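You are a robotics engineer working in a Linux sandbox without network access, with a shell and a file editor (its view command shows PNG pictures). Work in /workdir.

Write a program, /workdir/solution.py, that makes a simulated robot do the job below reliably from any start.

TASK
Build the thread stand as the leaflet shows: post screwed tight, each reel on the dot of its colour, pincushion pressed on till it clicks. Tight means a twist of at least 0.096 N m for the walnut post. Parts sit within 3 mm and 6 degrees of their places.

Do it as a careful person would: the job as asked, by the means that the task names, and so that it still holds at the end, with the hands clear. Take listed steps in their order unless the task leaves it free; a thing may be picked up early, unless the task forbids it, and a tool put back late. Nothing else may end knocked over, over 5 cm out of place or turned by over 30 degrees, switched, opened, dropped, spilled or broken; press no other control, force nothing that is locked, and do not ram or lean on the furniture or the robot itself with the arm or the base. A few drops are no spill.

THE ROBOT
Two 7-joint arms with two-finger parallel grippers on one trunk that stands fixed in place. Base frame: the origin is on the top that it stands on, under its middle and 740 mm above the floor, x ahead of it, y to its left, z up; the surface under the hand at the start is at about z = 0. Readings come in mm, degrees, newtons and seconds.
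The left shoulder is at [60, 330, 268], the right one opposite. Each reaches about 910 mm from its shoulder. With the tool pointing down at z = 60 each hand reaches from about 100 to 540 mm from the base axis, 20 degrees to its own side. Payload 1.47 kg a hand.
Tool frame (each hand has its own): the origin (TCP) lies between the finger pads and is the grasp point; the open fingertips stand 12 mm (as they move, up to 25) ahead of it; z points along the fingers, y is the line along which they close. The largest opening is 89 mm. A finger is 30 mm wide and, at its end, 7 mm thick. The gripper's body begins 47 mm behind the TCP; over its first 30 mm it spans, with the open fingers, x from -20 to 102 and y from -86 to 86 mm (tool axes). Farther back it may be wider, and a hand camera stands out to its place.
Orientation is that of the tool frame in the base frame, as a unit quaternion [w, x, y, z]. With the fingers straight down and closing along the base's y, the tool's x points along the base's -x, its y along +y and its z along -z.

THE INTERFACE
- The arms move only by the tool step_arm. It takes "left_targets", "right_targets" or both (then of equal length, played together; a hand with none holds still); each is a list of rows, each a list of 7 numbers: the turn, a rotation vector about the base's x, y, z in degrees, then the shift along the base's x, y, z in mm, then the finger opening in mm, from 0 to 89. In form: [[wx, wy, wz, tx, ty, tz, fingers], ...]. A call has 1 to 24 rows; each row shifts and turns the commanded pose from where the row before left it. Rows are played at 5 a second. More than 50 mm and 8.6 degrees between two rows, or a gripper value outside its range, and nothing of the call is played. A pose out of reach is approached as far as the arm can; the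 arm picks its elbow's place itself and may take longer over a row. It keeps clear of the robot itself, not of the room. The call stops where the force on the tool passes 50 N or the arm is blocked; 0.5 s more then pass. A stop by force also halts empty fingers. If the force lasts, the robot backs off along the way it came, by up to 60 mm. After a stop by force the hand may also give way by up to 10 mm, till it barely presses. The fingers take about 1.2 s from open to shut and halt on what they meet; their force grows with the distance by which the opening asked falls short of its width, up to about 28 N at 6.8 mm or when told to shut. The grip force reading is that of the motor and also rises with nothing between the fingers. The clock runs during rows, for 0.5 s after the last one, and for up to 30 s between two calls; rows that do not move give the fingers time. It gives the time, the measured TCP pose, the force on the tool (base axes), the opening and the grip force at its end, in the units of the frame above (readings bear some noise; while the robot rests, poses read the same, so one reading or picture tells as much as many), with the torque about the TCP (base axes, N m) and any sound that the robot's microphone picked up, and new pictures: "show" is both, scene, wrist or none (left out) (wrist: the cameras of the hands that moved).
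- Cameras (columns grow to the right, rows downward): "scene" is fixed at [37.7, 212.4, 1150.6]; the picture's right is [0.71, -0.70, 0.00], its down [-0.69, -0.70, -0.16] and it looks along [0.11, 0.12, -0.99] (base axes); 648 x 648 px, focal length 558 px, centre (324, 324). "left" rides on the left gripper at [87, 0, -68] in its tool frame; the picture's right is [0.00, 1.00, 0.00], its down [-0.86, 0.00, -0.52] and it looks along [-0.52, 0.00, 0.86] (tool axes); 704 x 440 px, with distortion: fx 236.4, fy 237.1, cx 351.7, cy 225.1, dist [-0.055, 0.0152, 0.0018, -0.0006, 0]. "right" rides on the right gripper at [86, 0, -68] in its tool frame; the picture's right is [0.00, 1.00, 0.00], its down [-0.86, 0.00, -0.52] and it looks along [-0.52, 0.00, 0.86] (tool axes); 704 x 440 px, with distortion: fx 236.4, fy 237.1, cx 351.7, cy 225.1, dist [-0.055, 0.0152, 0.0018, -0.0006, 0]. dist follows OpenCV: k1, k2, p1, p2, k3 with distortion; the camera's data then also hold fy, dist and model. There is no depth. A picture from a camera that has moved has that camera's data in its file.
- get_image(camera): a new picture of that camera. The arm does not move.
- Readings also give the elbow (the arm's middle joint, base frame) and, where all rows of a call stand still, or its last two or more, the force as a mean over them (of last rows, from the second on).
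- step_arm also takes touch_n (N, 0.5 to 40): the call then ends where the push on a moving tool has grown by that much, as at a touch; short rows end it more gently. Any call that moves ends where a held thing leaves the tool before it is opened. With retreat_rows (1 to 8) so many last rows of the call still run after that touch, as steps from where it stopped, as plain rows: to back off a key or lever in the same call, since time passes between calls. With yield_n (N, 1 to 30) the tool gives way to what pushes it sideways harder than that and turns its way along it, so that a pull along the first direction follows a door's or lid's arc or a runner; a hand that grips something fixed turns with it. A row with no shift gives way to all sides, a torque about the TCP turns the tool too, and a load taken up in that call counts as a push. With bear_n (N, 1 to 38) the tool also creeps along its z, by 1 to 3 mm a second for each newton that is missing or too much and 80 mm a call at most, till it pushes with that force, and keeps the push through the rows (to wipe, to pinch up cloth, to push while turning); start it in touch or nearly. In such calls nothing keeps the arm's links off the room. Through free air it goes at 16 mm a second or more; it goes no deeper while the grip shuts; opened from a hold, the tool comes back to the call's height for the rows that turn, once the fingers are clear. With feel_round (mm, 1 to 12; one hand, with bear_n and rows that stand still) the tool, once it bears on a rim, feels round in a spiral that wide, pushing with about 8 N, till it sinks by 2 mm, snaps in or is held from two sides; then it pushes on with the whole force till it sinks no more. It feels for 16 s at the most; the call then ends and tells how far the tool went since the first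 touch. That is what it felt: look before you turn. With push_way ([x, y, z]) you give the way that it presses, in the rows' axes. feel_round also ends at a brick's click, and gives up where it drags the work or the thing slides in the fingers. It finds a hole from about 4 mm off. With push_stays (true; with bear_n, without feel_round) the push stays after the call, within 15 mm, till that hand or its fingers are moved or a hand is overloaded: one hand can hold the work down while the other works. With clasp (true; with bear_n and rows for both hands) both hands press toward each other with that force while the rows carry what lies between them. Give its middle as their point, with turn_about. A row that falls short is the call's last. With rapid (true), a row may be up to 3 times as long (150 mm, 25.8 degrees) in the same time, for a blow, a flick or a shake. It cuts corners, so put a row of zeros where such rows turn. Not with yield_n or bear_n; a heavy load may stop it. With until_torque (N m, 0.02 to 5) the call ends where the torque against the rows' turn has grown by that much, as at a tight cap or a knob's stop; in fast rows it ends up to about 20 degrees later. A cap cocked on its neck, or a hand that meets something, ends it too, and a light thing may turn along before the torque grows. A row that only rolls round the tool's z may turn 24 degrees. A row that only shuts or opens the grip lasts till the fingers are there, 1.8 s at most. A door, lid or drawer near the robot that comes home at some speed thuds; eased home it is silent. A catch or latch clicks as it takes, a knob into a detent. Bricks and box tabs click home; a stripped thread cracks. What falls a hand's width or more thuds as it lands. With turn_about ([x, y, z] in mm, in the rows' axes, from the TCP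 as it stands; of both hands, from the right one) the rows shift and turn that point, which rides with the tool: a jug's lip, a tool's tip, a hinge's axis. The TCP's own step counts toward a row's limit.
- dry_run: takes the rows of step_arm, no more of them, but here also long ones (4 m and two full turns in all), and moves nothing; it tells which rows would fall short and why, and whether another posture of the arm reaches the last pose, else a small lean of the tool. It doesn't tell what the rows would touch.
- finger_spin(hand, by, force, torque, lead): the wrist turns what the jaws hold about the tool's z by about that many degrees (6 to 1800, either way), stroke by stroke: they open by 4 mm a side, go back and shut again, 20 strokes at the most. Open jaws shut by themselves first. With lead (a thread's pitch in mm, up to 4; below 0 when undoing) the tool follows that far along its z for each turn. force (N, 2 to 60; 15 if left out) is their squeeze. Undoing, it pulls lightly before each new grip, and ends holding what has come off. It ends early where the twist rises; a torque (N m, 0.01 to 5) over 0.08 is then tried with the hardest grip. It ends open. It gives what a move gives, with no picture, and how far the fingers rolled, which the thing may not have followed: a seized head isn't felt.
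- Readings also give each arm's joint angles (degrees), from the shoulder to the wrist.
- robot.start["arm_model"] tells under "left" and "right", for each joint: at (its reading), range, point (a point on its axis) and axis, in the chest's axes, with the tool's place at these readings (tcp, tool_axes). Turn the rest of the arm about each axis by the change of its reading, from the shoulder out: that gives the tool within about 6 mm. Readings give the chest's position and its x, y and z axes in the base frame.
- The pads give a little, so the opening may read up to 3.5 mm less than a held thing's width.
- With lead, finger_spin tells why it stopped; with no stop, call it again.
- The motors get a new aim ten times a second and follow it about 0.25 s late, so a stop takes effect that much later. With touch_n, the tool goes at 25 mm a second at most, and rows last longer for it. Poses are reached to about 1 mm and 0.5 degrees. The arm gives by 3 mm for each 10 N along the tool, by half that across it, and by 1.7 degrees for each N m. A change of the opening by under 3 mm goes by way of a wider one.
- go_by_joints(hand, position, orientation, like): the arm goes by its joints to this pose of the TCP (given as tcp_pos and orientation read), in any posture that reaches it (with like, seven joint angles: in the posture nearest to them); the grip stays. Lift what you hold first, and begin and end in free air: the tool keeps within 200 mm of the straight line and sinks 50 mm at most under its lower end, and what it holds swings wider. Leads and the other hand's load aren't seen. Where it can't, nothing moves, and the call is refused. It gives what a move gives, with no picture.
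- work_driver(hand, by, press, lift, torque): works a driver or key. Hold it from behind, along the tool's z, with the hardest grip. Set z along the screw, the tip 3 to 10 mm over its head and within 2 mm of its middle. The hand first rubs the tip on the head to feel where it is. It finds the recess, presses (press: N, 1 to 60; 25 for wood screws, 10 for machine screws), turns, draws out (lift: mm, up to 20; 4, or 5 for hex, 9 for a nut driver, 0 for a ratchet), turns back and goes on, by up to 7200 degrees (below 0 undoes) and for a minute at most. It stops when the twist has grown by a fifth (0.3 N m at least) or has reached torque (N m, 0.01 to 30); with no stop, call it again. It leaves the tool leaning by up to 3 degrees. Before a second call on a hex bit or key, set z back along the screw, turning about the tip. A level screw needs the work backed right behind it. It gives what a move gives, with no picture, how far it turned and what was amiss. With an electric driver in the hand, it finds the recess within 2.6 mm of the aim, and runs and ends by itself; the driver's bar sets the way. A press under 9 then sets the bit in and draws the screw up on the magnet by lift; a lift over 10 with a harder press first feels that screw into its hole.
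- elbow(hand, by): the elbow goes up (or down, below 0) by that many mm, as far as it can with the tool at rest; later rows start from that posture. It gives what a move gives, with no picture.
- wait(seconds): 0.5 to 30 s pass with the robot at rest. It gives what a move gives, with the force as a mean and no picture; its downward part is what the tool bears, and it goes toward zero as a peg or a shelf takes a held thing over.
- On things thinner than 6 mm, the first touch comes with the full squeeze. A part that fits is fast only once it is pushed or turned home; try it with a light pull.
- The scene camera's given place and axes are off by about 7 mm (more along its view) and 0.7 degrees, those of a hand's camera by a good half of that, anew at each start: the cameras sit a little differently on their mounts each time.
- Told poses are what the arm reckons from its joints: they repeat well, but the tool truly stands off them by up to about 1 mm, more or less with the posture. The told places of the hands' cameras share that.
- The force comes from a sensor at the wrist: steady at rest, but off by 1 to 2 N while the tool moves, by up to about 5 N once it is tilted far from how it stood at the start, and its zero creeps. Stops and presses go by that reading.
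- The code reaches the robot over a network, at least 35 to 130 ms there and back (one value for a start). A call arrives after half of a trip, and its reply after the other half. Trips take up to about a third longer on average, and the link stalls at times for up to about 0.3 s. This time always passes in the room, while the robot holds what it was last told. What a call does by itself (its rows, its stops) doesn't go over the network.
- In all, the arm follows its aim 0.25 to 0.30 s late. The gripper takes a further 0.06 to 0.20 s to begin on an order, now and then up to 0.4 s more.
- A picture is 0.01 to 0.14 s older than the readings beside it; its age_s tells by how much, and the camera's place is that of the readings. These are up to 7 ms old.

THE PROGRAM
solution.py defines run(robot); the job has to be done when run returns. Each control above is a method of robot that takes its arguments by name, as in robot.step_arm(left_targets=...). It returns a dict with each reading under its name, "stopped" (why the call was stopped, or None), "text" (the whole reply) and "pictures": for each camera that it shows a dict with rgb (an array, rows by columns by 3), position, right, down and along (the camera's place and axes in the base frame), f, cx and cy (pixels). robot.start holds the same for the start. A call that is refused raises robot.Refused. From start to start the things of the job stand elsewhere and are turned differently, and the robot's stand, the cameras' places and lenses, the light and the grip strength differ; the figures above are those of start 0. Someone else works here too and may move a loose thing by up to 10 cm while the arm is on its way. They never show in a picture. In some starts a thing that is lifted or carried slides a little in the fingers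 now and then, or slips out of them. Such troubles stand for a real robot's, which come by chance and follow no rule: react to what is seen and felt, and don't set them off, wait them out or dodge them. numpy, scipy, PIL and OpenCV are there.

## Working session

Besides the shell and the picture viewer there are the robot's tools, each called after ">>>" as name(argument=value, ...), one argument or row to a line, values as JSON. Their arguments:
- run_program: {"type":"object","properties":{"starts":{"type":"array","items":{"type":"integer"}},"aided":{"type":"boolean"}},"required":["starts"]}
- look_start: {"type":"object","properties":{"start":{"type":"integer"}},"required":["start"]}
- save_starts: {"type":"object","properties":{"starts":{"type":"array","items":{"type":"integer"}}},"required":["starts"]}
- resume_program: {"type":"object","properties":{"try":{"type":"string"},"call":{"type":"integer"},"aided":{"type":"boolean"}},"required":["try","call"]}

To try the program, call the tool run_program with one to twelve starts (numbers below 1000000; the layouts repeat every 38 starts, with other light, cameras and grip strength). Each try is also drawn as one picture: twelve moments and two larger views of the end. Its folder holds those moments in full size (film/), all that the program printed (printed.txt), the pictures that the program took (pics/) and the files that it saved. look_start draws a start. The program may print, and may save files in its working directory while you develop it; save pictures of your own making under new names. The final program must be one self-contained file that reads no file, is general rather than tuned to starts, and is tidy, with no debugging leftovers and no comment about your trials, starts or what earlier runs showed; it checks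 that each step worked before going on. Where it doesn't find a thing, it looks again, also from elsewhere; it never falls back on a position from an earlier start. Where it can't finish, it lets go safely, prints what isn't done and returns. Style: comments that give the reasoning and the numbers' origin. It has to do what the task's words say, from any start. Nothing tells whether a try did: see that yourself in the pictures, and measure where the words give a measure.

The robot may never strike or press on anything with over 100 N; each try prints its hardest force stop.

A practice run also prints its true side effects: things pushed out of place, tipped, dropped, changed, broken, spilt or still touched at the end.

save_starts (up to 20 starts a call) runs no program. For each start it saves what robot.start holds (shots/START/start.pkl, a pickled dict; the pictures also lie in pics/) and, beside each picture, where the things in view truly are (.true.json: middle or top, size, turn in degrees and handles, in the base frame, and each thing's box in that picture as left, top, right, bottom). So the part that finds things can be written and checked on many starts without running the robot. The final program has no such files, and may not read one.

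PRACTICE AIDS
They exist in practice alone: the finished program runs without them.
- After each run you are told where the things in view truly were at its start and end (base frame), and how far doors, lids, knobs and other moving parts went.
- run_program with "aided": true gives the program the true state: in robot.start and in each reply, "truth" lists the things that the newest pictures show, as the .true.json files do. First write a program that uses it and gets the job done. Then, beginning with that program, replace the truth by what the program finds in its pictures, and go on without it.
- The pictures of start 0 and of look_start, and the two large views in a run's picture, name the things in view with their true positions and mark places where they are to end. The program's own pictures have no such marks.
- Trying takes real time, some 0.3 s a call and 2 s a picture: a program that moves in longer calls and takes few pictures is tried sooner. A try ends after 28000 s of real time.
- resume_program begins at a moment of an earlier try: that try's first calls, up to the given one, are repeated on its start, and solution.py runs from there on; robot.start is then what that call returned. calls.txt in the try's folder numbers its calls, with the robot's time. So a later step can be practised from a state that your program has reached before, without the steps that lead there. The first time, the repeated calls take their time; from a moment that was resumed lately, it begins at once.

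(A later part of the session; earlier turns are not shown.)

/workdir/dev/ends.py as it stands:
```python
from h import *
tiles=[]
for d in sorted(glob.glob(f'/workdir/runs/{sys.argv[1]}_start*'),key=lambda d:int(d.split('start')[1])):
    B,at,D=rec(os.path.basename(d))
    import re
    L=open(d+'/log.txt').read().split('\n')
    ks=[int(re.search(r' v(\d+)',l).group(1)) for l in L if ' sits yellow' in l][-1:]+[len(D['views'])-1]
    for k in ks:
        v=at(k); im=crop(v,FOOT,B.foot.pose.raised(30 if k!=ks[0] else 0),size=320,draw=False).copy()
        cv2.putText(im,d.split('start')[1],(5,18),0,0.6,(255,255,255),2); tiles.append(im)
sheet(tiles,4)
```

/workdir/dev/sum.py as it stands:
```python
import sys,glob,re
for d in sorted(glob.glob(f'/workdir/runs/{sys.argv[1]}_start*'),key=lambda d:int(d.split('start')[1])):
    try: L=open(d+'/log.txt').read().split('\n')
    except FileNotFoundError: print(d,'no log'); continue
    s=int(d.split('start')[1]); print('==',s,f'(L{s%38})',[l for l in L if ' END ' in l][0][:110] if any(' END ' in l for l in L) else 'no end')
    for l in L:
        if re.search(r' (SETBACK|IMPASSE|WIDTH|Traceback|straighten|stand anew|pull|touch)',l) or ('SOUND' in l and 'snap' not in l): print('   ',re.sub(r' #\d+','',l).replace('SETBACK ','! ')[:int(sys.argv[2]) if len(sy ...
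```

```bash
cd /workdir; ls; ls runs | tail -30; python dev/sum.py 020 | head -150
```

```text
build.sh
dev
pics
runs
shots
solution.py
src
start0
015_start33
015_start36
015_start49
015_start5
015_start54
016_start102
016_start105
016_start113
016_start78
016_start91
016_start97
017_start121
017_start122
017_start123
017_start124
017_start139
017_start144
018_start123
019_start156
019_start168
019_start174
019_start180
019_start184
019_start195
020_start203
020_start204
020_start207
020_start209
020_start225
020_start226
== 203 (L13) 743s #498 v72 END [] cpu 223.13
== 204 (L14) 1150s #730 v115 END [] cpu 365.22
    576s v62 WIDTH yellow reel 31.80 0.00 [268.8 -161.8 214.7] stopped in row 21 (left hand): the held thing left the tool; the comman
    576s v62 ! the left arm stopped on its way: stopped in row 21 (left hand): the held thing left the tool; the commanded pose is now
    791s v84 WIDTH thimble 18.50 0.00 [259.4 -132.3 199.5] stopped in row 20 (right hand): the held thing left the tool; the commanded
    791s v84 ! the right arm stopped on its way: stopped in row 20 (right hand): the held thing left the tool; the commanded pose is n
    833s v90 ! the thimble does not lie as it seemed
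    870s v91 ! the thimble does not lie as it seemed
    888s v93 ! the thimble does not lie as it seemed
    903s v94 ! the thimble does not lie as it seemed
    928s v96 ! the fingers closed to 0 mm on the thimble
    944s v97 ! the thimble is not where it was seen
    1139s v114 feel [-0.8 0.4 0.6] [-3.9 -0.7 3.6] right joints allow a turn about the tool's z of: [130.0, -270.0] | the right tool w
== 207 (L17) 740s #445 v69 END [] cpu 238.56
== 209 (L19) 763s #456 v77 END [] cpu 260.30
    578s v56 ! the thimble is not where it was seen
    608s v57 ! the thimble is not where it was seen
== 225 (L35) 736s #452 v78 END [] cpu 248.83
    710s v77 stand anew tier 0.50 [0.1 0.1 -0.0] [-0.0 0.1 -0.0]
    718s v77 feel [-0.9 0.1 0.1] [-1.6 1.9 3.0] left joints allow a turn about the tool's z of: [250.0, -130.0] | the left tool went s
== 226 (L36) 723s #441 v77 END [] cpu 199.05
    611s v64 ! the thimble is not where it was seen
```

```bash
cd /workdir; wc -l src/*.py; cat build.sh; cat src/h_job.py
```

```text
   148 src/a_base.py
   176 src/b_shapes.py
   201 src/c_view.py
   165 src/d_arm.py
   410 src/e_bench.py
   266 src/f_sight.py
   313 src/g_lookout.py
   415 src/h_job.py
  2094 total
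#!/bin/bash
# ./build.sh -> development build with log; ./build.sh final -> without the #DEV lines
cd /workdir
if [ "$1" = final ]; then cat src/*.py | grep -v '#DEV$' > solution.py; else cat src/*.py dev/wrap.py "$@" > solution.py; fi
python -m py_compile solution.py && wc -l solution.py; rm -rf __pycache__


# ---------------------------------------------------------------- the job

ATTEMPTS = 20
EASY = 2.6          # a transfer that costs more is better split in two, by way of the table
TIGHT = 0.15        # N m: the task asks for 0.096, and the wrist's reading is good to about 0.02
PITCH = 1.25        # mm, of the stud's M8 thread
PEG_ROOM = 150.0    # how far a peg must be from an arm's axis for a hand to get at it
MOST_DRAG = 42.0    # nothing is to end 50 mm out of place


class Builder(Lookout):
    """Takes the steps of the leaflet."""

    def go(self, arm, goal):
        """Travels to the pose, if need be from the plain posture."""
        if not self.travel(arm, goal):
            self.rise(arm, arm.bearing(goal.p))
            if not self.travel(arm, goal):
                self.snags.append(goal)
                raise Setback(f"the {arm.side} arm finds no way")

    def creep(self, arm, goal, errand):
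        """Goes the last stretch slowly, and no farther than to a light touch."""
        if not arm.line(goal, step=5, touch_n=5):
            note("touch", arm.pose.p - goal.p, arm.force, arm.stopped)  #DEV
            self.snags.append(goal)
            raise Setback(f"the hand was stopped on its way to the {errand}")

    def tester(self, arm):
        """A test for poses that asks the robot itself, but not twice about nearly the same pose."""
        verdicts = []

        def reached(tool):
            for other, verdict in verdicts:
                if np.abs(other.R - tool.R).max() < (0.02 if verdict else 0.15) and np.abs(other.p - tool.p).max() < 8:
                    return verdict
            if len(verdicts) < 50:
                verdicts.append((tool, self.reaches(arm, tool)))
                note("reach", verdicts[-1][1], desc(arm, tool))  #DEV
                return verdicts[-1][1]
            return False
        return reached

    def first_reached(self, arm, choices):
        return next(filter(self.tester(arm), (tool for _, tool in choices)), None)

    def handiest(self, offers, point):
        """The arm and the pose, out of each arm's ranked choices, that is best and within reach."""
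        for arm, choices in sorted([offer for offer in offers if offer[1]],
                                   key=lambda offer: offer[1][0][0] + self.parked(offer[0])):
            self.use(arm, point)
            tool = self.first_reached(arm, choices)
            if tool:
                return arm, tool
        raise Setback("neither hand gets at the stand")

    def choose(self, part):
        """The arm and the pick for a part, and whether it can go straight to its seat from there."""
        @functools.cache
        def transfers(arm, direct):
            if direct:
                return self.transfers(arm, part, lambda grasp: self.mountings(arm, part, grasp))
            spots = self.spots(part)
            return self.transfers(arm, part, lambda grasp: self.settings(arm, part, grasp, spots))

        for direct, most in ((True, np.inf if part.staged else EASY), (False, np.inf), (True, np.inf)):
            offers = [(arm, [one for one in transfers(arm, direct) if one[0] < most]) for arm in self.arms]
            for arm, options in sorted([offer for offer in offers if offer[1]],
                                       key=lambda offer: offer[1][0][0] + 0.4 * self.parked(offer[0])):
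                self.use(arm, part.middle)
                arm.opening = part.opening
                reached = self.tester(arm)
                pick = next((pick for _, pick, put in options if reached(put) and reached(pick)), None)
                note("plan", part.name, arm.side, direct, part.room, options[0][0], pick and desc(arm, pick))  #DEV
                if pick:
                    return arm, pick, direct
        return None

    def plan(self, part):
        for part.room in (FINGER_ROOM, *CORNERED_ROOMS):
            choice = self.choose(part)
            if choice:
                return choice
        # It may not lie as it seemed from afar.
        self.mistakes.append((part.kind, part.middle))
        part.lose(part.middle)
        raise Setback(f"neither hand can take the {part.name}")

    def grip(self, arm, part):
        arm.set_fingers(0)
        width = arm.width
        note("grip", part.name, width, arm.force)  #DEV
        if not max(3, part.form.width - 7) < width < part.form.width + (part.room - 2 if part.cornered else 5):
            arm.set_fingers(part.opening)
            raise Setback(f"the fingers closed to {width:.0f} mm on the {part.name}")

    def regrasp(self, arm, part, planned):
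        """The free pick that is most like the planned one, now that the part has been seen better."""
        things = self.things(part)
        changes = [(np.linalg.norm(tool.p - planned.p) + np.linalg.norm(rotvec(tool.R @ planned.R.T)), tool)
                   for _, tool in part.grasps()]
        for change, tool in sorted(changes, key=lambda one: one[0]):
            if change < 15 and self.hindrance(arm, tool, part.opening, things) < np.inf:
                return tool
        raise Setback(f"the {part.name} does not lie as it seemed")

    def take(self, arm, part, pick):
        """Looks at the part from afar and from close above, grips it and lifts it."""
        self.go(arm, hover(pick))
        views = []
        for last in (False, True):
            before = part.middle
            views.append(self.look(arm))
            self.examine(views, part)
            if not last:
                self.mind_neighbours(views[0], part)
            pick = self.regrasp(arm, part, pick.shifted(part.middle - before))
            if last:
                self.creep(arm, pick, part.name)
            elif not arm.line(self.clear_of(pick, part), step=20):
                self.snags.append(pick)
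                raise Setback(f"the hand was stopped above the {part.name}")
        self.grip(arm, part)
        grasp = part.held_by(arm.pose)
        part.handled = True
        # The pads bring the part to the middle between them.
        pinched = grasp.outward(grasp.inward((fingertip(arm.width) - 8) * UP)[2] * UP)
        arm.load, arm.grasp = part, grasp.shifted([0, -pinched[1], 0])
        # No part weighs 1 N, so a pull of several means that it is fast or caught.
        if not arm.line(pick.raised(10), step=5, touch_n=7) and arm.width > 3:
            note("pull", arm.pose.p - pick.p, arm.force, arm.stopped)  #DEV
            part.fast = True
            arm.line(pick, step=5, touch_n=7)
            self.let_go(arm)
            raise Setback(f"the {part.name} does not come up")
        if arm.width < 3 or not arm.line(pick.raised(40), step=10):
            raise Setback(f"the {part.name} did not come up with the hand")

    @staticmethod
    def clear_of(tool, part):
        """The pose raised till the open fingertips are well above the part."""
        top = part.pose.outward(part.shape.skin)[:, 2].max()
        return tool.raised(max(0, top + 8 - tool.outward(fingertip(part.opening) * UP)[2]))

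    def let_go(self, arm):
        part = arm.load
        part.pose = arm.pose.carrying(arm.grasp)
        arm.load = None
        arm.set_fingers(part.opening)
        self.back_off(arm, part)

    def back_off(self, arm, part):
        """Goes straight up till the fingers are clear of the part, and on to where it is in full view."""
        clear, aloof = self.clear_of(arm.told, part), hover(arm.told)
        arm.play(between(arm.told, clear, 12) + between(clear, aloof.raised(max(0, clear.p[2] - aloof.p[2])), 25))

    def set_down(self, arm):
        """Stands the held part on a free spot of the table."""
        part = arm.load
        part.pose = arm.pose.carrying(arm.grasp)
        put = self.first_reached(arm, self.settings(arm, part, arm.grasp, self.spots(part)))
        if put is None:
            self.rise(arm)
            raise Setback(f"there is no place to set the {part.name} down")
        note("set down", part.name, desc(arm, put), put.p)  #DEV
        self.go(arm, put.raised(30 + part.form.slack))
        seen = self.measure_grasp(self.look(arm))
        held = put.carrying(arm.grasp)
        if seen and part.form.steady / 2 < angle_between(held.axis, UP) < 30:
            upright = put.turned(swing(held.axis, UP), held.p)
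            put = upright if self.hindrance(arm, upright, part.opening, self.things(part)) < np.inf else put
        put = put.raised(max(-part.shape.bottom(put.carrying(arm.grasp)), -hand_bottom(put, part.opening)))
        if seen:
            arm.line(put.raised(12), step=10)
        # So light a touch may be feigned as the arm sets off, so one that comes too early is tried again.
        for _ in range(3):
            arm.line(put.raised(-5), step=1.5, touch_n=2.5)
            note("set", arm.pose.p - put.p, arm.force, arm.stopped[:60])  #DEV
            if arm.pose.p[2] < put.p[2] + 4 or arm.width < 3:
                break
        if "blocked" in arm.stopped:
            self.snags.append(put)
            raise Setback(f"the arm is blocked before the {part.name} stands")
        self.let_go(arm)
        axes = swing(part.pose.axis, UP) @ part.pose.R if part.lean < 30 else part.pose.R
        part.pose, part.staged = part.shape.resting(part.middle, 0, axes), True

    def mount(self, arm):
        """Carries the held part over its pin, sees how both stand, and puts it on."""
        part = arm.load
        top = max(other.pose.p[2] + other.shape.height for other in self.parts if other.fitted)
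        for _ in range(3):
            put = self.first_reached(arm, self.mountings(arm, part, arm.grasp))
            if put is None:
                raise Setback(f"the {part.name} is not held so that it can be put on")
            note("mount", part.name, desc(arm, put))  #DEV
            early = put.carrying(arm.grasp).p[2] - part.seat.p[2]
            put = put.raised(-early)
            self.go(arm, put.raised(max(top + 20 - part.seat.p[2], part.pin + 35 + part.form.slack)))
            for height in (part.pin + 10, part.pin + 3):
                put = self.aim(arm, put)
                if put is None or self.hindrance(arm, put.raised(early), part.opening, self.things(part)) == np.inf:
                    break
                arm.told = arm.pose
                arm.line(put.raised(max(arm.pose.p[2] - put.p[2], height)), step=10)
                self.creep(arm, put.raised(height), part.base.name)
            else:
                return self.slide_on(arm, put, early)
        raise Setback(f"the {part.name} does not keep its place in the fingers")

    def aim(self, arm, put):
        """Sees the part and its pin in one picture, in which the camera's errors nearly cancel, and
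        gives the mounting nearest to the planned one; None if things have changed too much for that."""
        part, view = arm.load, self.look(arm)
        if not self.measure_grasp(view):
            raise Setback(f"the {part.name} is not seen in the hand")
        self.measure_stand([view], part)
        _, new = min(part.mountings(arm.grasp), key=lambda one: one[0] + np.abs(one[1].R - put.R).max(),
                     default=(0, None))
        return new if new and spread(new.p, put.p) < 15 else None

    def slide_on(self, arm, put, early):
        """Lowers the part on its pin, feeling for the hole if it meets the pin's top, and lets go."""
        part = arm.load
        arm.told, arm.clicked = arm.pose, False
        note("aim", arm.pose.p - put.p, rotvec(arm.pose.R @ put.R.T))  #DEV

        def sinks_to(height, force=4):
            level = put.raised(arm.told.p[2] - put.p[2])
            arm.play([level] + between(level, put.raised(early if early > 1 else -3), 2), touch_n=force)
            note("slide", part.name, arm.pose.p - put.p, arm.force, arm.width, arm.stopped[:40])  #DEV
            return arm.pose.p[2] - put.p[2] < max(height, early + 2) or arm.width < 3 or arm.clicked

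        # A first stop may be a mere graze. Once a part is well on its pin, it finds its own way
        # down, better than when it is held.
        if not any(sinks_to(max(part.pin - 12, 3), force) for force in (4, 7)):
            arm.play([arm.told] * 3, bear_n=8, feel_round=4, push_way=[0, 0, -1])
            note("feel", arm.pose.p - put.p, arm.force, tail(arm))  #DEV
            arm.told = arm.pose
            put = put.shifted((arm.pose.p - put.p) * [1, 1, 0])
            if not sinks_to(part.pin - 3):
                raise Setback(f"the {part.name} does not find its pin")
        if part is self.cushion and arm.width > 3:
            self.press(arm)
        part.fast = arm.clicked
        self.let_go(arm)
        self.check_seat([self.look(arm)], part)

    def press(self, arm):
        """Presses no harder than it takes, since the arm also pushes sideways as it gives. Between
        pushes the fingers open, so that a pincushion that is cocked can right itself."""
        for force in (10, 16, 24, 32):
            if arm.clicked:
                return
            if force > 10:
                arm.set_fingers(self.cushion.opening)
                arm.set_fingers(0)
            arm.play([arm.told] * 8, bear_n=force, push_way=[0, 0, -1])
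            arm.told = arm.pose
            note("press", force, arm.pose.p, arm.force, tail(arm))  #DEV

    def screw_post(self):
        """Takes the post's head from straight above and spins it till the twist is reached."""
        post, things = self.post, self.things(self.post)
        height = (post.form.pinch + fingertip(post.form.width) - post.form.depth) * UP
        point = post.seat.outward(height)

        def choices(arm):
            """The fingers sweep round as they spin, and the wrist needs room to roll both ways."""
            def cost(azimuth):
                rolled = [tool_pose(point, azimuth + roll) for roll in (-60, 0, 60)]
                return sum(self.hindrance(arm, tool, post.opening, things) for tool in rolled)

            ahead = arm.bearing(point)
            return sorted([(abs(aside) / 90 + cost(ahead + aside), tool_pose(point, ahead + aside))
                           for aside in range(-90, 91, 30)], key=lambda choice: choice[0])

        arm, grip = self.handiest([(arm, choices(arm)) for arm in self.arms], point)
        arm.opening = post.opening
        self.go(arm, grip.raised(60))
        self.check_seat([self.look(arm)], post)
        grip = Pose(post.seat.outward(height), grip.R)
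        arm.told = arm.pose
        arm.line(grip.raised(60))
        self.creep(arm, grip, "post")
        for _ in range(3):
            arm.call("finger_spin", by=900, force=20, torque=TIGHT, lead=PITCH)
            note("spin", arm.pose.p - grip.p, tail(arm))  #DEV
            tight = "torque asked" in arm.stopped
            if tight:
                break
        arm.set_fingers(post.opening)
        self.back_off(arm, post)
        if not tight:
            # It has not taken the thread, and is to be put on anew.
            post.pose = post.seat.raised(5)
            raise Setback("the post does not get tight")
        post.place, post.pin = BOSS_TOP * UP, STUD_TOP - BOSS_TOP
        self.check_seat([self.look(arm)], post)

    def make_room(self):
        """No hand gets at a peg that is close by an arm's column. The foot is then drawn away by its stud."""
        foot = self.foot

        def room(shift):
            return min(arm.radius(foot.pose.outward(peg) + shift) for arm in self.arms for peg in PEGS.values())

        def crowding(shift):
            return max(0, FOOT.radius + 8 - others.query((foot.pose.p + shift)[:2])[0])

        if room(0) > PEG_ROOM - 15:
            return
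        others = cKDTree(np.vstack([self.things(foot), self.clutter])[:, :2])
        shifts = [self.foot_found - foot.pose.p + length * heading(angle)
                  for angle in range(0, 360, 10) for length in (0, MOST_DRAG - 10, MOST_DRAG)]
        shift = max(shifts, key=lambda shift: room(shift) - 9 * crowding(shift))
        pegs = FOOT.skin[(FOOT.skin[:, 2] > BOSS_TOP) & (np.hypot(*FOOT.skin[:, :2].T) > PEG_CIRCLE / 2)]
        things = np.vstack([self.things(foot), foot.pose.outward(pegs)])
        offers = [(arm, self.ranked(arm, foot, foot.grasps(), things)) for arm in self.arms]
        arm, pick = self.handiest(offers, foot.pose.p)
        note("drag", arm.side, desc(arm, pick), shift, room(shift))  #DEV
        arm.opening, before = foot.opening, foot.pose
        self.go(arm, pick.raised(70))
        self.measure_stand([self.look(arm)], self.post)
        pick = pick.shifted(foot.pose.p - before.p)
        arm.line(pick.raised(70))
        self.creep(arm, pick, "stud")
        self.grip(arm, foot)
        # Under the drag the arm lags by some millimetres, which a second pull makes up.
        any(arm.line(pick.shifted(shift), step=3) for _ in range(2))
        note("dragged", arm.pose.p - pick.p, arm.force, arm.stopped)  #DEV
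        foot.pose = foot.pose.shifted((arm.pose.p - pick.p) * [1, 1, 0])
        arm.set_fingers(foot.opening)
        arm.line(arm.told.raised(70), step=12)
        self.measure_stand([self.look(arm)], self.post)
        if spread(foot.pose.p, before.p + shift) > 10:
            raise Setback("the foot did not come along")

    def add(self, part):
        """One step of the leaflet. A part that no hand can take straight to its seat goes by way of the table."""
        self.find(part)
        for _ in range(4):
            if part.seated:
                break
            arm, pick, direct = self.plan(part)
            self.take(arm, part, pick)
            if direct:
                self.mount(arm)
            else:
                self.set_down(arm)
        if not part.seated:
            raise Setback(f"the {part.name} is not in its seat yet")
        if part is self.post:
            self.screw_post()
        part.pose = Pose(part.seat.p, swing(part.pose.axis, UP) @ part.pose.R)
        part.fitted = True

    def recover(self):
        """After a setback the hands go up, and a part that is still in the fingers is set down."""
        for arm in self.arms:
            if arm.load:
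                # Fingers from which a part has slipped need a moment to shut.
                arm.play([arm.told] * 4)
                if arm.width < 3:
                    arm.load.lose(arm.lately)
                    arm.load = None
            if not self.parked(arm):
                arm.line(arm.told.raised(np.clip(200 - arm.told.p[2], 0, 70)), step=10)
            if arm.load:
                self.set_down(arm)

    def insist(self, step, *arguments):
        """Tries a step till it works."""
        for attempt in range(ATTEMPTS):
            try:
                if attempt:
                    self.recover()
                return step(*arguments)
            except Setback as setback:
                print(f"{setback}; trying again")
                note("SETBACK", setback)  #DEV
        raise Impasse(f"a step failed {ATTEMPTS} times")

    def build(self):
        offsets = itertools.cycle(SURVEY_OFFSETS)
        self.insist(lambda: self.get_bearings(next(offsets) - SURVEY_OFFSETS[0]))
        self.insist(self.make_room)
        for part in self.parts[1:]:
            self.insist(self.add, part)

    def leave(self):
        """Empties the hands without letting anything fall, and takes them clear."""
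        for arm in self.arms:
            with contextlib.suppress(Setback):
                if arm.load:
                    self.recover()
            with contextlib.suppress(Setback):
                if arm.load:
                    arm.line(arm.told.raised(-arm.told.p[2]), step=4, touch_n=3)
                    self.let_go(arm)
                self.park(arm)


def run(robot):
    builder = Builder(robot)
    try:
        builder.build()
    except Impasse as impasse:
        print(f"Giving up: {impasse}.")
        note("IMPASSE", impasse)  #DEV
    builder.leave()
    undone = [part.name for part in builder.parts if not part.fitted]
    print(f"Not put on: {', '.join(undone)}." if undone else "The thread stand is built.")
```

```bash
cd /workdir; sed -n '/^ *7[5-9][0-9]s\|^ *[89][0-9][0-9]s/p' runs/020_start204/log.txt | cut -c1-220 | head -120; ls runs/020_start204 runs/020_start204/* | head -40
```

```text
751s #505 v79 examine thimble 0.76 0.70 [106.1 185.2 12.8] 0.00
754s #507 v79 grip thimble 18.50 [0.3 -0.1 0.6]
756s #510 v79 reach True r215 th25 roll45 t0
756s #510 v79 mount thimble r215 th25 roll45 t0
761s #513 v80 grasp thimble 0.76 0.76 18.50 [0.7 -0.4 0.1] [0.0 -0.0 -0.0]
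761s #513 v80 stand tier 0.78 [-0.1 0.7 0.8] [-0.1 0.0 0.1]
764s #516 v81 grasp thimble 0.79 0.79 18.50 [-0.3 0.5 -0.3] [0.0 -0.0 -0.0]
764s #516 v81 stand tier 0.79 [0.1 -0.3 0.7] [-0.1 0.0 -0.0]
766s #518 v81 aim [-0.1 0.1 17.5] [-0.0 -0.4 -0.1]
768s #519 v81 slide thimble [1.1 0.2 0.5] [0.2 -0.3 0.7] 18.50 stopped in row 12 (right hand): the forc
771s #522 v82 stand tier 0.69 [0.0 0.3 0.8] [-0.0 0.1 1.4]
771s #522 v82 sits thimble 0.65 [-0.7 -0.2 0.9] [0.0 0.0 -0.0]
771s #523 v82 reach True r261 th42 roll28 t0
771s #524 v82 reach True r523 th79 roll-124 t0
771s #524 v82 plan thimble right True 16.00 1.20 r523 th79 roll-124 t0
778s #527 v83 examine thimble 0.70 0.63 [157.4 183.1 11.3] 0.00
780s #529 v84 examine thimble 0.71 0.65 [157.3 183.2 11.3] 0.00
784s #531 v84 grip thimble 18.50 [0.1 -0.3 0.7]
786s #534 v84 reach True r261 th42 roll68 t-0
786s #534 v84 mount thimble r261 th42 roll68 t-0
791s #536 v84 WIDTH thimble 18.50 0.00 [259.4 -132.3 199.5] stopped in row 20 (right hand): the held thing left the tool; the commanded pose is now th
791s #536 v84 SETBACK the right arm stopped on its way: stopped in row 20 (right hand): the held thing left the tool; the commanded pose is now the measured one
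809s #553 v89 stand tier 0.65 [-0.1 -0.3 0.9] [-0.1 -0.3 -0.3]
809s #553 v89 on pin thimble 0.00 None
809s #553 v89 found thimble  0.52 [274.4 -12.8 16.6] 0.00 [0.0 0.0 0.0 0.0]
809s #554 v89 reach True r260 th42 roll28 t0
809s #555 v89 reach True r383 th56 roll-56 t-0
809s #555 v89 plan thimble right True 16.00 0.87 r383 th56 roll-56 t-0
833s #558 v90 examine thimble 0.55 0.54 [270.8 -14.4 8.4] 98.00
833s #558 v90 SETBACK the thimble does not lie as it seemed
866s #571 v90 reach True r440 th-49 roll69 t-28
866s #572 v90 reach True r399 th-56 roll-78 t60
866s #572 v90 plan thimble left False 16.00 2.00 r399 th-56 roll-78 t60
870s #575 v91 examine thimble 0.61 0.54 [271.6 -14.4 8.4] 98.00
870s #575 v91 SETBACK the thimble does not lie as it seemed
873s #577 v91 reach True r440 th-49 roll69 t-28
873s #578 v91 reach True r404 th-56 roll-90 t60
873s #578 v91 plan thimble left False 16.00 2.19 r404 th-56 roll-90 t60
886s #581 v92 examine thimble 0.61 0.54 [270.8 -13.6 8.4] 98.00
888s #583 v93 examine thimble 0.55 0.45 [270.0 -12.8 8.4] 98.00
888s #583 v93 SETBACK the thimble does not lie as it seemed
891s #585 v93 reach True r440 th-49 roll69 t-28
891s #586 v93 reach True r399 th-56 roll-82 t60
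891s #586 v93 plan thimble left False 16.00 2.08 r399 th-56 roll-82 t60
903s #589 v94 examine thimble 0.62 0.55 [271.6 -15.2 8.4] 98.00
903s #589 v94 SETBACK the thimble does not lie as it seemed
905s #591 v94 reach True r440 th-49 roll69 t-28
905s #592 v94 reach True r406 th-56 roll-94 t60
905s #592 v94 plan thimble left False 16.00 2.25 r406 th-56 roll-94 t60
921s #595 v95 examine thimble 0.60 0.53 [270.8 -12.8 8.4] 98.00
923s #597 v96 examine thimble 0.56 0.46 [270.0 -12.0 8.4] 98.00
926s #599 v96 grip thimble 0.00 [1.1 1.5 0.9]
928s #600 v96 SETBACK the fingers closed to 0 mm on the thimble
930s #602 v96 reach True r440 th-49 roll69 t-28
930s #603 v96 reach True r401 th-56 roll-90 t60
930s #603 v96 plan thimble left False 16.00 2.20 r401 th-56 roll-90 t60
944s #606 v97 examine thimble 0.41 0.39 [288.0 -33.2 16.3] 98.00
944s #606 v97 found thimble ? 0.67 [289.0 -41.0 8.2] 98.00 [0.0 0.0 0.0 0.0]
944s #606 v97 SETBACK the thimble is not where it was seen
988s #634 v102 stand tier 0.65 [0.0 -0.6 0.3] [-0.0 -0.2 -0.0]
988s #634 v102 on pin thimble 0.00 None
988s #634 v102 found thimble  0.62 [289.4 -42.0 8.2] 98.00 [0.0 0.0 0.0 0.0]
runs/020_start204/calls.txt
runs/020_start204/film.png
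runs/020_start204/log.txt
runs/020_start204/printed.txt
runs/020_start204/rec.pkl
runs/020_start204/solution.py

runs/020_start204:
calls.txt
film
film.png
log.txt
pics
printed.txt
rec.pkl
solution.py

runs/020_start204/film:
00_0s.png
01_27s.png
02_64s.png
03_89s.png
04_125s.png
05_191s.png
06_376s.png
07_469s.png
08_580s.png
09_718s.png
10_1015s.png
11_1150s.png

runs/020_start204/pics:
000_left.json
000_left.png
000_right.json
000_right.png
000_scene.json
000_scene.png
014_left.json
014_left.png
```

```bash
cd /workdir; cat src/g_lookout.py; cat dev/h.py
```

```text
# ---------------------------------------------------------------- keeping track of the parts

# The least agreement that counts as a sighting from afar. The bigger kinds come first, since a
# small shape also fits on pieces of a big one.
FROM_AFAR = {"tier": 0.5, "pincushion": 0.52, "post": 0.38, "reel": 0.33, "thimble": 0.3}
FROM_NEAR = 0.42
BEYOND_DOUBT = 0.55
SURVEY_OFFSETS = (15, 0, -12, 8, -6)    # degrees by which one survey's stops differ from another's


def viewpoints(arm, point):
    """For each of several sides, poses from which the arm's camera sees the point. The later ones
    stay farther back or higher, in case the other arm or the clutter is in the way."""
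    radius, angle = arm.radius(point), arm.bearing(point)
    if radius > 680:
        return [[tool_pose(arm.around(min(radius - 80, 700) - back, angle + aside, z), angle, 40)
                 for z in (220, HIGH) for back in (0, 100)] for aside in (-9, 0, 9)]
    return [[tool_pose(arm.around(np.clip(radius - back, 240, 600), angle, z),
                       angle + roll, round(back * heading(roll)[0] / 5))
             for z in (low, HIGH) for back in (0, 60, 120, 180)]
            for low, roll in ((260, -110), (165, -55), (260, 0), (165, 55), (260, 110))]


class Lookout(Bench):
    """Keeps what is known about the bench up to date, by the hands' cameras."""

    def __init__(self, robot):
        super().__init__(robot)
        self.foot_found = None  # where the foot first stood
        self.mistakes = []      # (kind, point) of the sightings that a close look did not bear out

    def look(self, arm):
        return View(self.robot.get_image(camera=arm.side)["pictures"][arm.side], arm)

    def heed(self, views, but=None):
        """Tells the views which things may hide the one that is looked for."""
        for view in views:
            view.covering = [(part.shape, part.pose) for part in self.standing(but)]
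            if view.arm.load not in (None, but):
                view.covering.append((view.arm.load.shape, view.tool.carrying(view.arm.grasp)))

    def views_from(self, arm, stations):
        """A view for each station, from the first of its poses that can be reached."""
        arm.opening = WIDE_OPEN
        things, boxes = np.vstack([self.things(), self.clutter]), hand_boxes(WIDE_OPEN)
        return [self.look(arm) for poses in stations
                if any(arm_gap(arm, pose, boxes, things) > 20 and self.travel(arm, pose) for pose in poses)]

    def views_round(self, point):
        for arm in sorted(self.arms, key=lambda arm: abs(arm.radius(point) - 380)):
            self.use(arm, point)
            views = self.views_from(arm, viewpoints(arm, point))
            if views:
                return views
        raise Setback("neither arm finds a place to look from")

    def survey(self, offset, least=-INWARD):
        """Each arm sweeps from the middle to its own side, looking down and ahead by turns."""
        views = []
        for arm in self.arms:
            stops = zip(np.arange(-INWARD, 106, 30) + offset, itertools.cycle([(380, 0), (480, 40)]))
            poses = [tool_pose(arm.around(radius, arm.outward * angle, HIGH), arm.outward * angle, tilt)
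                     for angle, (radius, tilt) in stops if least <= angle - offset <= self.swings[arm]]
            if poses:
                self.use(arm, poses[0].p)
                views += self.views_from(arm, [[pose] for pose in poses])
        return views

    def get_bearings(self, offset):
        """Finds the foot, the true mounting of the cameras, the table and the parts."""
        for arm in self.arms:
            self.rise(arm)
        views, reached = self.survey(offset), min(self.swings.values())
        foot = find_foot(views)
        self.top, self.bare, self.boards, self.clutter = chart(views, foot.p if foot else np.zeros(3))
        self.widen_swings()
        note("swings", *self.swings.values(), foot and foot.p)  #DEV
        views += self.survey(offset, reached + 1)
        foot = find_foot(views)
        if foot is None:
            raise Setback("the foot is not to be seen")
        for arm in reversed(self.arms):
            self.use(arm, foot.p)
            near = self.views_from(arm, viewpoints(arm, foot.p))
            # Views from right above can't tell a turn of the camera from one of the foot; those of the survey can.
            aside = nearest_views([view for view in views if view.arm is arm], foot.p, 3)
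            foot, _ = calibrate(arm, near, foot)
            foot, support = calibrate(arm, near + aside, foot)
            note("cal", arm.side, len(near), support, foot.p, arm.lens.p, rotvec(arm.lens.R))  #DEV
            if support < 0.4:
                raise Setback(f"the {arm.side} camera's pictures of the foot do not agree")
            views += near
        self.foot.pose, self.foot_found = foot, foot.p
        self.top, self.bare, self.boards, self.clutter = chart(views, foot.p)
        self.search(views, FROM_AFAR)
        self.name_reels()

    def levels(self, point, kind, on_stand):
        """The heights of what a part near this point may rest on."""
        levels = [0.0]
        if (np.linalg.norm((self.boards - point)[:, :2], axis=1) < 60).any():
            levels.append(BOARD_TOP)
        for part, top in ((self.foot, FOOT_TOP), (self.tier, TIER_TOP)):
            if on_stand and part.fitted and part.kind != kind and spread(part.pose.p, point) < part.shape.radius + 15:
                levels.append(part.pose.p[2] + top)
        return levels

    def vacant(self, kind, pose):
        """Whether a sighting is on the open table, clear of the known parts and of the robot."""
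        shape = KINDS[kind].shape
        middle = shape.middle(pose)
        core = 0.6 * pose.outward(shape.skin) + 0.4 * middle
        return (all(part.shape.contains(part.pose.inward(core)).mean() < 0.06 for part in self.standing())
                and cdist([middle[:2]], self.pillars[:, :2]).min() > 20
                and cdist([middle[:2]], self.top[:, :2]).min() < 4)

    def search(self, views, least, around=None, reach=132, ways=resting_axes):
        """Looks in the views for the parts whose places are not known; with `around`, only within
        reach of that point, by default so far as someone may have moved them."""
        def encircled(pose):
            return around is not None and len(views) > 1 and spread(pose.p, around) < 70

        grid = table_grid(4) if around is None else table_grid(4, around[:2], reach)
        texture, _ = blend(views, grid + 22 * UP, lambda view: view.texture)
        busy = cv2.GaussianBlur(texture[..., 1], (0, 0), 1.5) * (cKDTree(self.top).query(grid)[0] < 4)
        # Parts that stand close together make a ridge rather than two peaks.
        seeds = scattered([grid[cell] for cell in peaks(busy, 0.22, 4) + peaks(busy, 0.3, 0)], 24)
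        for kind in least:
            missing = [part for part in self.parts if part.kind == kind and part.pose is None]
            self.heed(views)
            # In a single view, pegs and reels can pass for a thimble.
            on_stand = len(views) > 1 and (ways is propped_axes or any(part.handled for part in missing))
            found = []
            for seed in seeds if missing else []:
                if not on_stand and any(spread(seed, part.middle) < part.shape.radius for part in self.standing()):
                    continue
                near, shape = nearest_views(views, seed + 20 * UP, 3), KINDS[kind].shape
                levels = self.levels(seed, kind, on_stand)
                score, pose = sight(near, kind, seed, levels, 45 if kind == "tier" else 27, ways)
                if pose is None:
                    continue
                # One view agrees by chance more easily than three.
                score -= 0.05 * (min(len(views), 3) - len(near)) + handicap(near, shape, pose)
                mistaken = sum(spread(shape.middle(pose), point) < 15 for what, point in self.mistakes if what == kind)
                score -= mistaken * (0.03 if encircled(pose) else 0.12)
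                if score > least[kind]:
                    tint = thread_tint(near, pose) if kind == "reel" else np.zeros(4)
                    # Most parts stand, and only thread has a strong colour.
                    found.append((score + 0.06 * (pose.axis[2] > 0.9) + min(tint.max(), 0.2), pose, tint))
            self.dbg = sorted([(round(m, 2), KINDS[kind].shape.middle(p).round(), round(angle_between(p.axis, UP))) for m, p, _ in found if self.vacant(kind, p)], key=lambda q: -q[0])  #DEV
            for merit, pose, tint in sorted(found, key=lambda one: -one[0]):
                if missing and self.vacant(kind, pose):
                    part = missing.pop(0)
                    part.pose, part.tint = pose, tint
                    part.doubted = (merit < BEYOND_DOUBT or part.lean > 30) and not encircled(pose)
                    note("found", part.name, "?" * int(part.doubted), merit, part.middle, part.lean, 100 * tint)  #DEV

    def seek(self, part, views, least, *area):
        """Searches for all that is missing. If the part is not among it, it may lean on something."""
        self.search(views, least, *area)
        self.name_reels()
        if part.pose is None:
            self.search(views, {part.kind: least[part.kind] + 0.05}, *area, ways=propped_axes)
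            self.name_reels()

    def name_reels(self):
        """Shares the colours out among the loose reels; side by side they are told apart even in deep shade."""
        reels = [part for part in self.standing() + [part for part in self.parts if part.pose is None]
                 if part.colour and not part.fitted]
        columns = [list(THREADS).index(reel.colour) for reel in reels]
        order = max(itertools.permutations(reels), key=lambda order: sum(
            other.tint[column] + 0.005 * (other is reel) for reel, other, column in zip(reels, order, columns)))
        for reel, known in zip(reels, [(other.pose, other.last_seen, other.doubted, other.tint) for other in order]):
            reel.pose, reel.last_seen, reel.doubted, reel.tint = known

    def look_round(self, part):
        """Looks for a part from all sides, on its pin and round where it last was or seemed to be."""
        around, part.last_seen = part.last_seen, None
        views, seat = self.views_round(around), part.seat.p
        if spread(around, seat) < 130:
            self.measure_stand(views, part)
            self.heed(views)
            score, pose = sight(views, part.kind, part.seat.p, [seat[2], seat[2] + part.pin], 3)
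            note("on pin", part.name, score, pose and pose.p - part.seat.p)  #DEV
            if score > FROM_NEAR and part.handled:
                part.pose, part.doubted = pose, False
                return
        self.seek(part, views, dict.fromkeys(FROM_AFAR, FROM_NEAR), around, 220)
        if not any(other.kind == part.kind and spread(other.middle, around) < 30 for other in self.standing()):
            self.mistakes.append((part.kind, around))

    def find(self, part):
        """Looks till the part is seen beyond doubt; if need be all over the table, from new places and
        with less caution each time."""
        for _ in range(2 * len(SURVEY_OFFSETS)):
            if part.pose and not part.doubted:
                return
            if part.pose:
                part.lose(part.middle)
            if part.last_seen is not None:
                self.look_round(part)
            elif part.surveys < len(SURVEY_OFFSETS):
                self.seek(part, self.survey(SURVEY_OFFSETS[part.surveys]),
                          {kind: least - 0.025 * part.surveys for kind, least in FROM_AFAR.items()})
                part.surveys += 1
            else:
                raise Impasse(f"the {part.name} is not to be seen")
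        raise Setback(f"the {part.name} has only been glimpsed")

    def examine(self, views, part):
        """Measures a part in close views. If the latest does not show it there, it is looked for anew."""
        self.heed(views, part)
        middle, (score, pose) = part.middle, polish(views, part.shape, part.pose)
        # One view can hardly tell a part on a board from a bigger one beyond it, so the pose
        # known so far stands unless another is clearly better.
        other = sight(views, part.kind, middle, self.levels(middle, part.kind, part.handled), 18)
        score, pose = max((max(score, 0) + 0.07, pose), other, key=lambda one: one[0])
        latest = agreement(views[-1:], part.shape, pose, np.zeros((1, 3)), 1)[0]
        note("examine", part.name, score, latest, part.shape.middle(pose), angle_between(pose.axis, UP))  #DEV
        if min(score, latest + 0.07) < FROM_NEAR:
            self.mistakes.append((part.kind, middle))
            part.lose(middle)
            self.search(views[-1:], {part.kind: FROM_NEAR}, middle)
            self.name_reels()
            raise Setback(f"the {part.name} is not where it was seen")
        part.pose = pose
        if part.colour:
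            part.tint = (part.tint + thread_tint(views, pose)) / 2
            note("tint", 100 * part.tint)  #DEV
            self.name_reels()
            if part.pose is not pose:
                raise Setback(f"what seemed to be the {part.name} has another colour")

    def mind_neighbours(self, view, part):
        """Someone may have moved another part into the hand's way."""
        for other in self.standing(part):
            near = not other.fitted and spread(other.middle, part.middle) < 190
            if near and view.shows(other.pose.outward(other.shape.skin)).all():
                self.heed([view], other)
                score, _ = polish([view], other.shape, other.pose)
                note("neighbour", other.name, score)  #DEV
                if score < FROM_AFAR[other.kind]:
                    middle, pose, other.pose = other.middle, other.pose, None
                    self.search([view], {other.kind: FROM_NEAR}, middle)
                    other.pose = other.pose or pose

    def measure_grasp(self, view):
        """Fits the held part, which may have slid down or swung between the pads; tells whether it is seen."""
        arm, tool = view.arm, view.tool
        part, wobble = arm.load, arm.load.form.wobble
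        self.heed([view], part)
        start, across = tool.carrying(arm.grasp), tool.R[:, 1]
        axes = np.column_stack([np.cross(across, start.axis), across, start.axis])

        def fitted(guess, spreads, reaches):
            pose, support = settle([view], part.shape, guess, spreads, reaches, axes)
            grasp = tool.inverse().carrying(pose)
            return support * (arm.width > 3 and abs(part.girth(grasp, arm.width) - arm.width) < 5), grasp

        # The pincushion is too round to show a swing, and is held at its centre of weight.
        pitches, play = ((0,), 0.05) if part is self.cushion else ((0, -12, 12, -24, 24), 2)
        support, grasp = fitted(start, [1.5, 0.5 + wobble / 3, 1, wobble, 0.05, 5], (4, 2.5, 1.5, 1.5))
        first = support  #DEV
        guesses = [(0, 0)] if support > 0.55 else itertools.product(np.arange(0, 20 + part.form.slack, 6), pitches)
        # Seen end on, a swing hardly shows and edges behind the part may feign one, so a change
        # is only believed if it fits clearly better.
        merit = support + 0.1
        for slide, pitch in guesses:
            guess = start.shifted(-slide * UP).turned(turn(pitch * across), tool.outward(15 * UP))
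            other = fitted(guess, [2, 0.5 + wobble / 3, 2, wobble, play, 5], (6, 4, 2.5, 1.5, 1.5))
            if other[0] - abs(pitch) / 400 > merit:
                (support, grasp), merit = other, other[0] - abs(pitch) / 400
        pose = tool.carrying(grasp)  #DEV
        note("grasp", part.name, first, support, arm.width, (part.shape.middle(pose) - part.shape.middle(start)) @ axes, rotvec(pose.R @ start.R.T) @ axes)  #DEV
        if support > 0.3:
            arm.grasp = grasp
        return support > 0.3

    def measure_stand(self, views, part):
        """Fits what the part goes on, and sets the whole stand's place by the top of the part's pin.
        If it is not where it was, it is looked for as far as someone may have moved it."""
        base, spreads, reaches = part.base, [4, 4, 1.2, 0.3, 0.3, 3], (8, 5, 3, 2, 1.5, 1.5)
        self.heed(views, base)
        seen, support = settle(views, base.shape, base.pose, spreads, reaches)
        note("stand", base.name, support, seen.p - base.pose.p, rotvec(seen.R @ base.pose.R.T))  #DEV
        if support < 0.5:
            shifts = table_grid(3, (0, 0), 27).reshape(-1, 3)
            guesses = [base.pose.turned(turn(yaw * UP), base.pose.p).shifted(seed)
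                       for seed in table_grid(50, (0, 0), 100).reshape(-1, 3) for yaw in range(-40, 41, 10)]
            scores = np.array([agreement(views, base.shape, guess, shifts, 3) for guess in guesses])
            fits = [settle(views, base.shape, guesses[k].shifted(shifts[scores[k].argmax()]), spreads, reaches)
                    for k in np.argsort(-scores.max(axis=1))[:8]]
            seen, support = max([(seen, support)] + fits, key=lambda one: one[1])
            note("stand anew", base.name, support, seen.p - base.pose.p, rotvec(seen.R @ base.pose.R.T))  #DEV
        if support < 0.42:
            raise Setback(f"the {base.name} is not where it was")
        yaw = turn((bearing(seen.R[:, 0]) - bearing(base.pose.R[:, 0])) * UP)
        was, now = (pose.outward(part.place + part.pin * UP) for pose in (base.pose, seen))
        for other in self.parts:
            if other.fitted:
                other.pose = other.pose.turned(yaw, was).shifted((now - was) * [1, 1, 0])

    def check_seat(self, views, part):
        """Makes sure that the part is seen in its seat."""
        self.measure_stand(views, part)
        self.heed(views, part)
        score, part.pose = polish(views, part.shape, part.seat)
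        note("sits", part.name, score, part.middle - part.shape.middle(part.seat), rotvec(part.pose.R @ part.seat.R.T))  #DEV
        if score < 0.35 or not part.seated or not looks_right(views, part.kind, part.pose):
            part.lose(part.seat.p)
            raise Setback(f"the {part.name} is not seen in its seat")
import sys,pickle,glob,types,os
sys.path.insert(0,'/workdir')
src=''.join(open(f).read() for f in sorted(glob.glob('/workdir/src/*.py')))
exec(compile(src,'src','exec'),globals())
from PIL import Image
np.set_printoptions(precision=2,suppress=True,linewidth=170)
def fake_arm(side):
    a=Arm.__new__(Arm); a.side=side; a.lens=Pose(np.zeros(3),np.eye(3)); a.shoulder=np.array([60,330 if side=='left' else -330,268.]); a.load=None; a.pillars=[Lathe([(64,0),(64,330)],(60,y)) for y in(330,-330)]+[Lathe([(52,0),(52,130)])]; return a
def load(path):
    D=pickle.load(open(path,'rb')); arms={s:fake_arm(s) for s in('left','right')}; V=[]
    for v in D['views']:
        a=arms[v['side']]; a.pose=Pose(v['p'],v['R']); a.width=v['w']; w=View(v['pic'],a); w.tag=v['tag']; w.target=v.get('target'); V.append(w)
    return V,arms,D['things']
def crop(view,shape,pose,r=None,size=300,draw=True):
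    seen=view.camera.inverse().carrying(pose); c=view.pixels(seen.outward([0,0,shape.height/2]))
    if r is None: r=1.25*max(shape.radius,shape.height/2)*236/seen.outward([0,0,shape.height/2])[2]+4
    k=size/(2*r); M=np.array([[k,0,size/2-k*c[0]],[0,k,size/2-k*c[1]]])
    im=cv2.warpAffine(view.rgb,M,(size,size),flags=cv2.INTER_CUBIC)
    if draw:
        _,px,n=view.trace(shape,seen,2.0)
        for q in px@M[:,:2].T+M[:,2]: cv2.circle(im,(int(q[0]*16),int(q[1]*16)),16,(0,255,255),-1,cv2.LINE_AA,4)
    return im[::-1,::-1]
def sheet(tiles,n,path='/tmp/a.png'):
    h,w=tiles[0].shape[:2]; im=np.zeros((h*((len(tiles)+n-1)//n),w*n,3),np.uint8)
    for i,t in enumerate(tiles): im[(i//n)*h:(i//n+1)*h,(i%n)*w:(i%n+1)*w]=t
    Image.fromarray(im).save(path)
def truth_pose(t):
    return Pose(np.array([*t['centre'][:2],t['foot_top_z'][0]],float),turn([0,0,t['yaw']]))
def load2(s):
    f=f'/workdir/runs/008_start{s}/data.pkl'; L=pickle.load(open('/tmp/lens2.pkl','rb')); V,arms,things=load(f)
    for side,a in arms.items(): a.lens=Pose(*L[f,side])
    return V,arms,things,Pose(*L[f])
S8=[2,4,11,12,14,15,18,22,25,32,36,3]
def _f(x):
    if isinstance(x, np.ndarray): return "[" + " ".join(f"{v:.1f}" for v in x.ravel()) + "]"
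    if isinstance(x, (float, np.floating)): return f"{x:.2f}"
    if isinstance(x, dict): return " ".join(f"{k}={_f(v)}" for k, v in x.items())
    return str(x)
QUIET=[False]
def note(*a):
    if not QUIET[0]: print(*map(_f,a))
def desc(a,t): return f"r{a.radius(t.p):.0f} roll{wrap(t.azimuth-a.bearing(t.p)):.0f} t{t.tilt:.0f}"
def rec(run):
    """recorded views of a run and a Builder in the state of view k"""
    D=pickle.load(open(f'/workdir/runs/{run}/rec.pkl','rb')); s=int(run.split('start')[1])%38
    st=pickle.load(open(f'/workdir/shots/{s}/start.pkl','rb')); B=Builder(types.SimpleNamespace(start=st)); B.top,B.bare,B.boards,B.clutter=[q.astype(float) for q in D['chart']]
    for a,l in zip(B.arms,D['lens']): a.lens=Pose(*l)
    def at(k,state=True):
        v=D['views'][k]; a=B.arms[v['side']=='right']; a.pose=a.told=Pose(v['p'],v['R']); a.width=v['w']
        if state:
            for b in B.arms: b.load=None
            for p,(q,f) in zip(B.parts,v['parts']): p.pose=q and Pose(*q); p.fitted=f
            if v['load']: a.load=B.parts[v['load']]; a.grasp=Pose(*v['grasp'])
        w=View(dict(v['pic'],rgb=cv2.imdecode(v['pic']['rgb'],-1)),a); w.rec=v; return w
    return B,at,D
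def overlay(view,items,scale=1):
    im=cv2.resize(view.rgb,None,fx=scale,fy=scale,interpolation=cv2.INTER_CUBIC)
    for shape,pose in items:
        _,px,n=view.trace(shape,view.camera.inverse().carrying(pose),4.0)
        for q in (px+.5)*scale-.5: cv2.circle(im,(int(q[0]*16),int(q[1]*16)),14,(0,255,255),-1,cv2.LINE_AA,4)
    return im
```

```bash
cd /workdir/dev; python ends.py 020; echo done
```

```text
done
```

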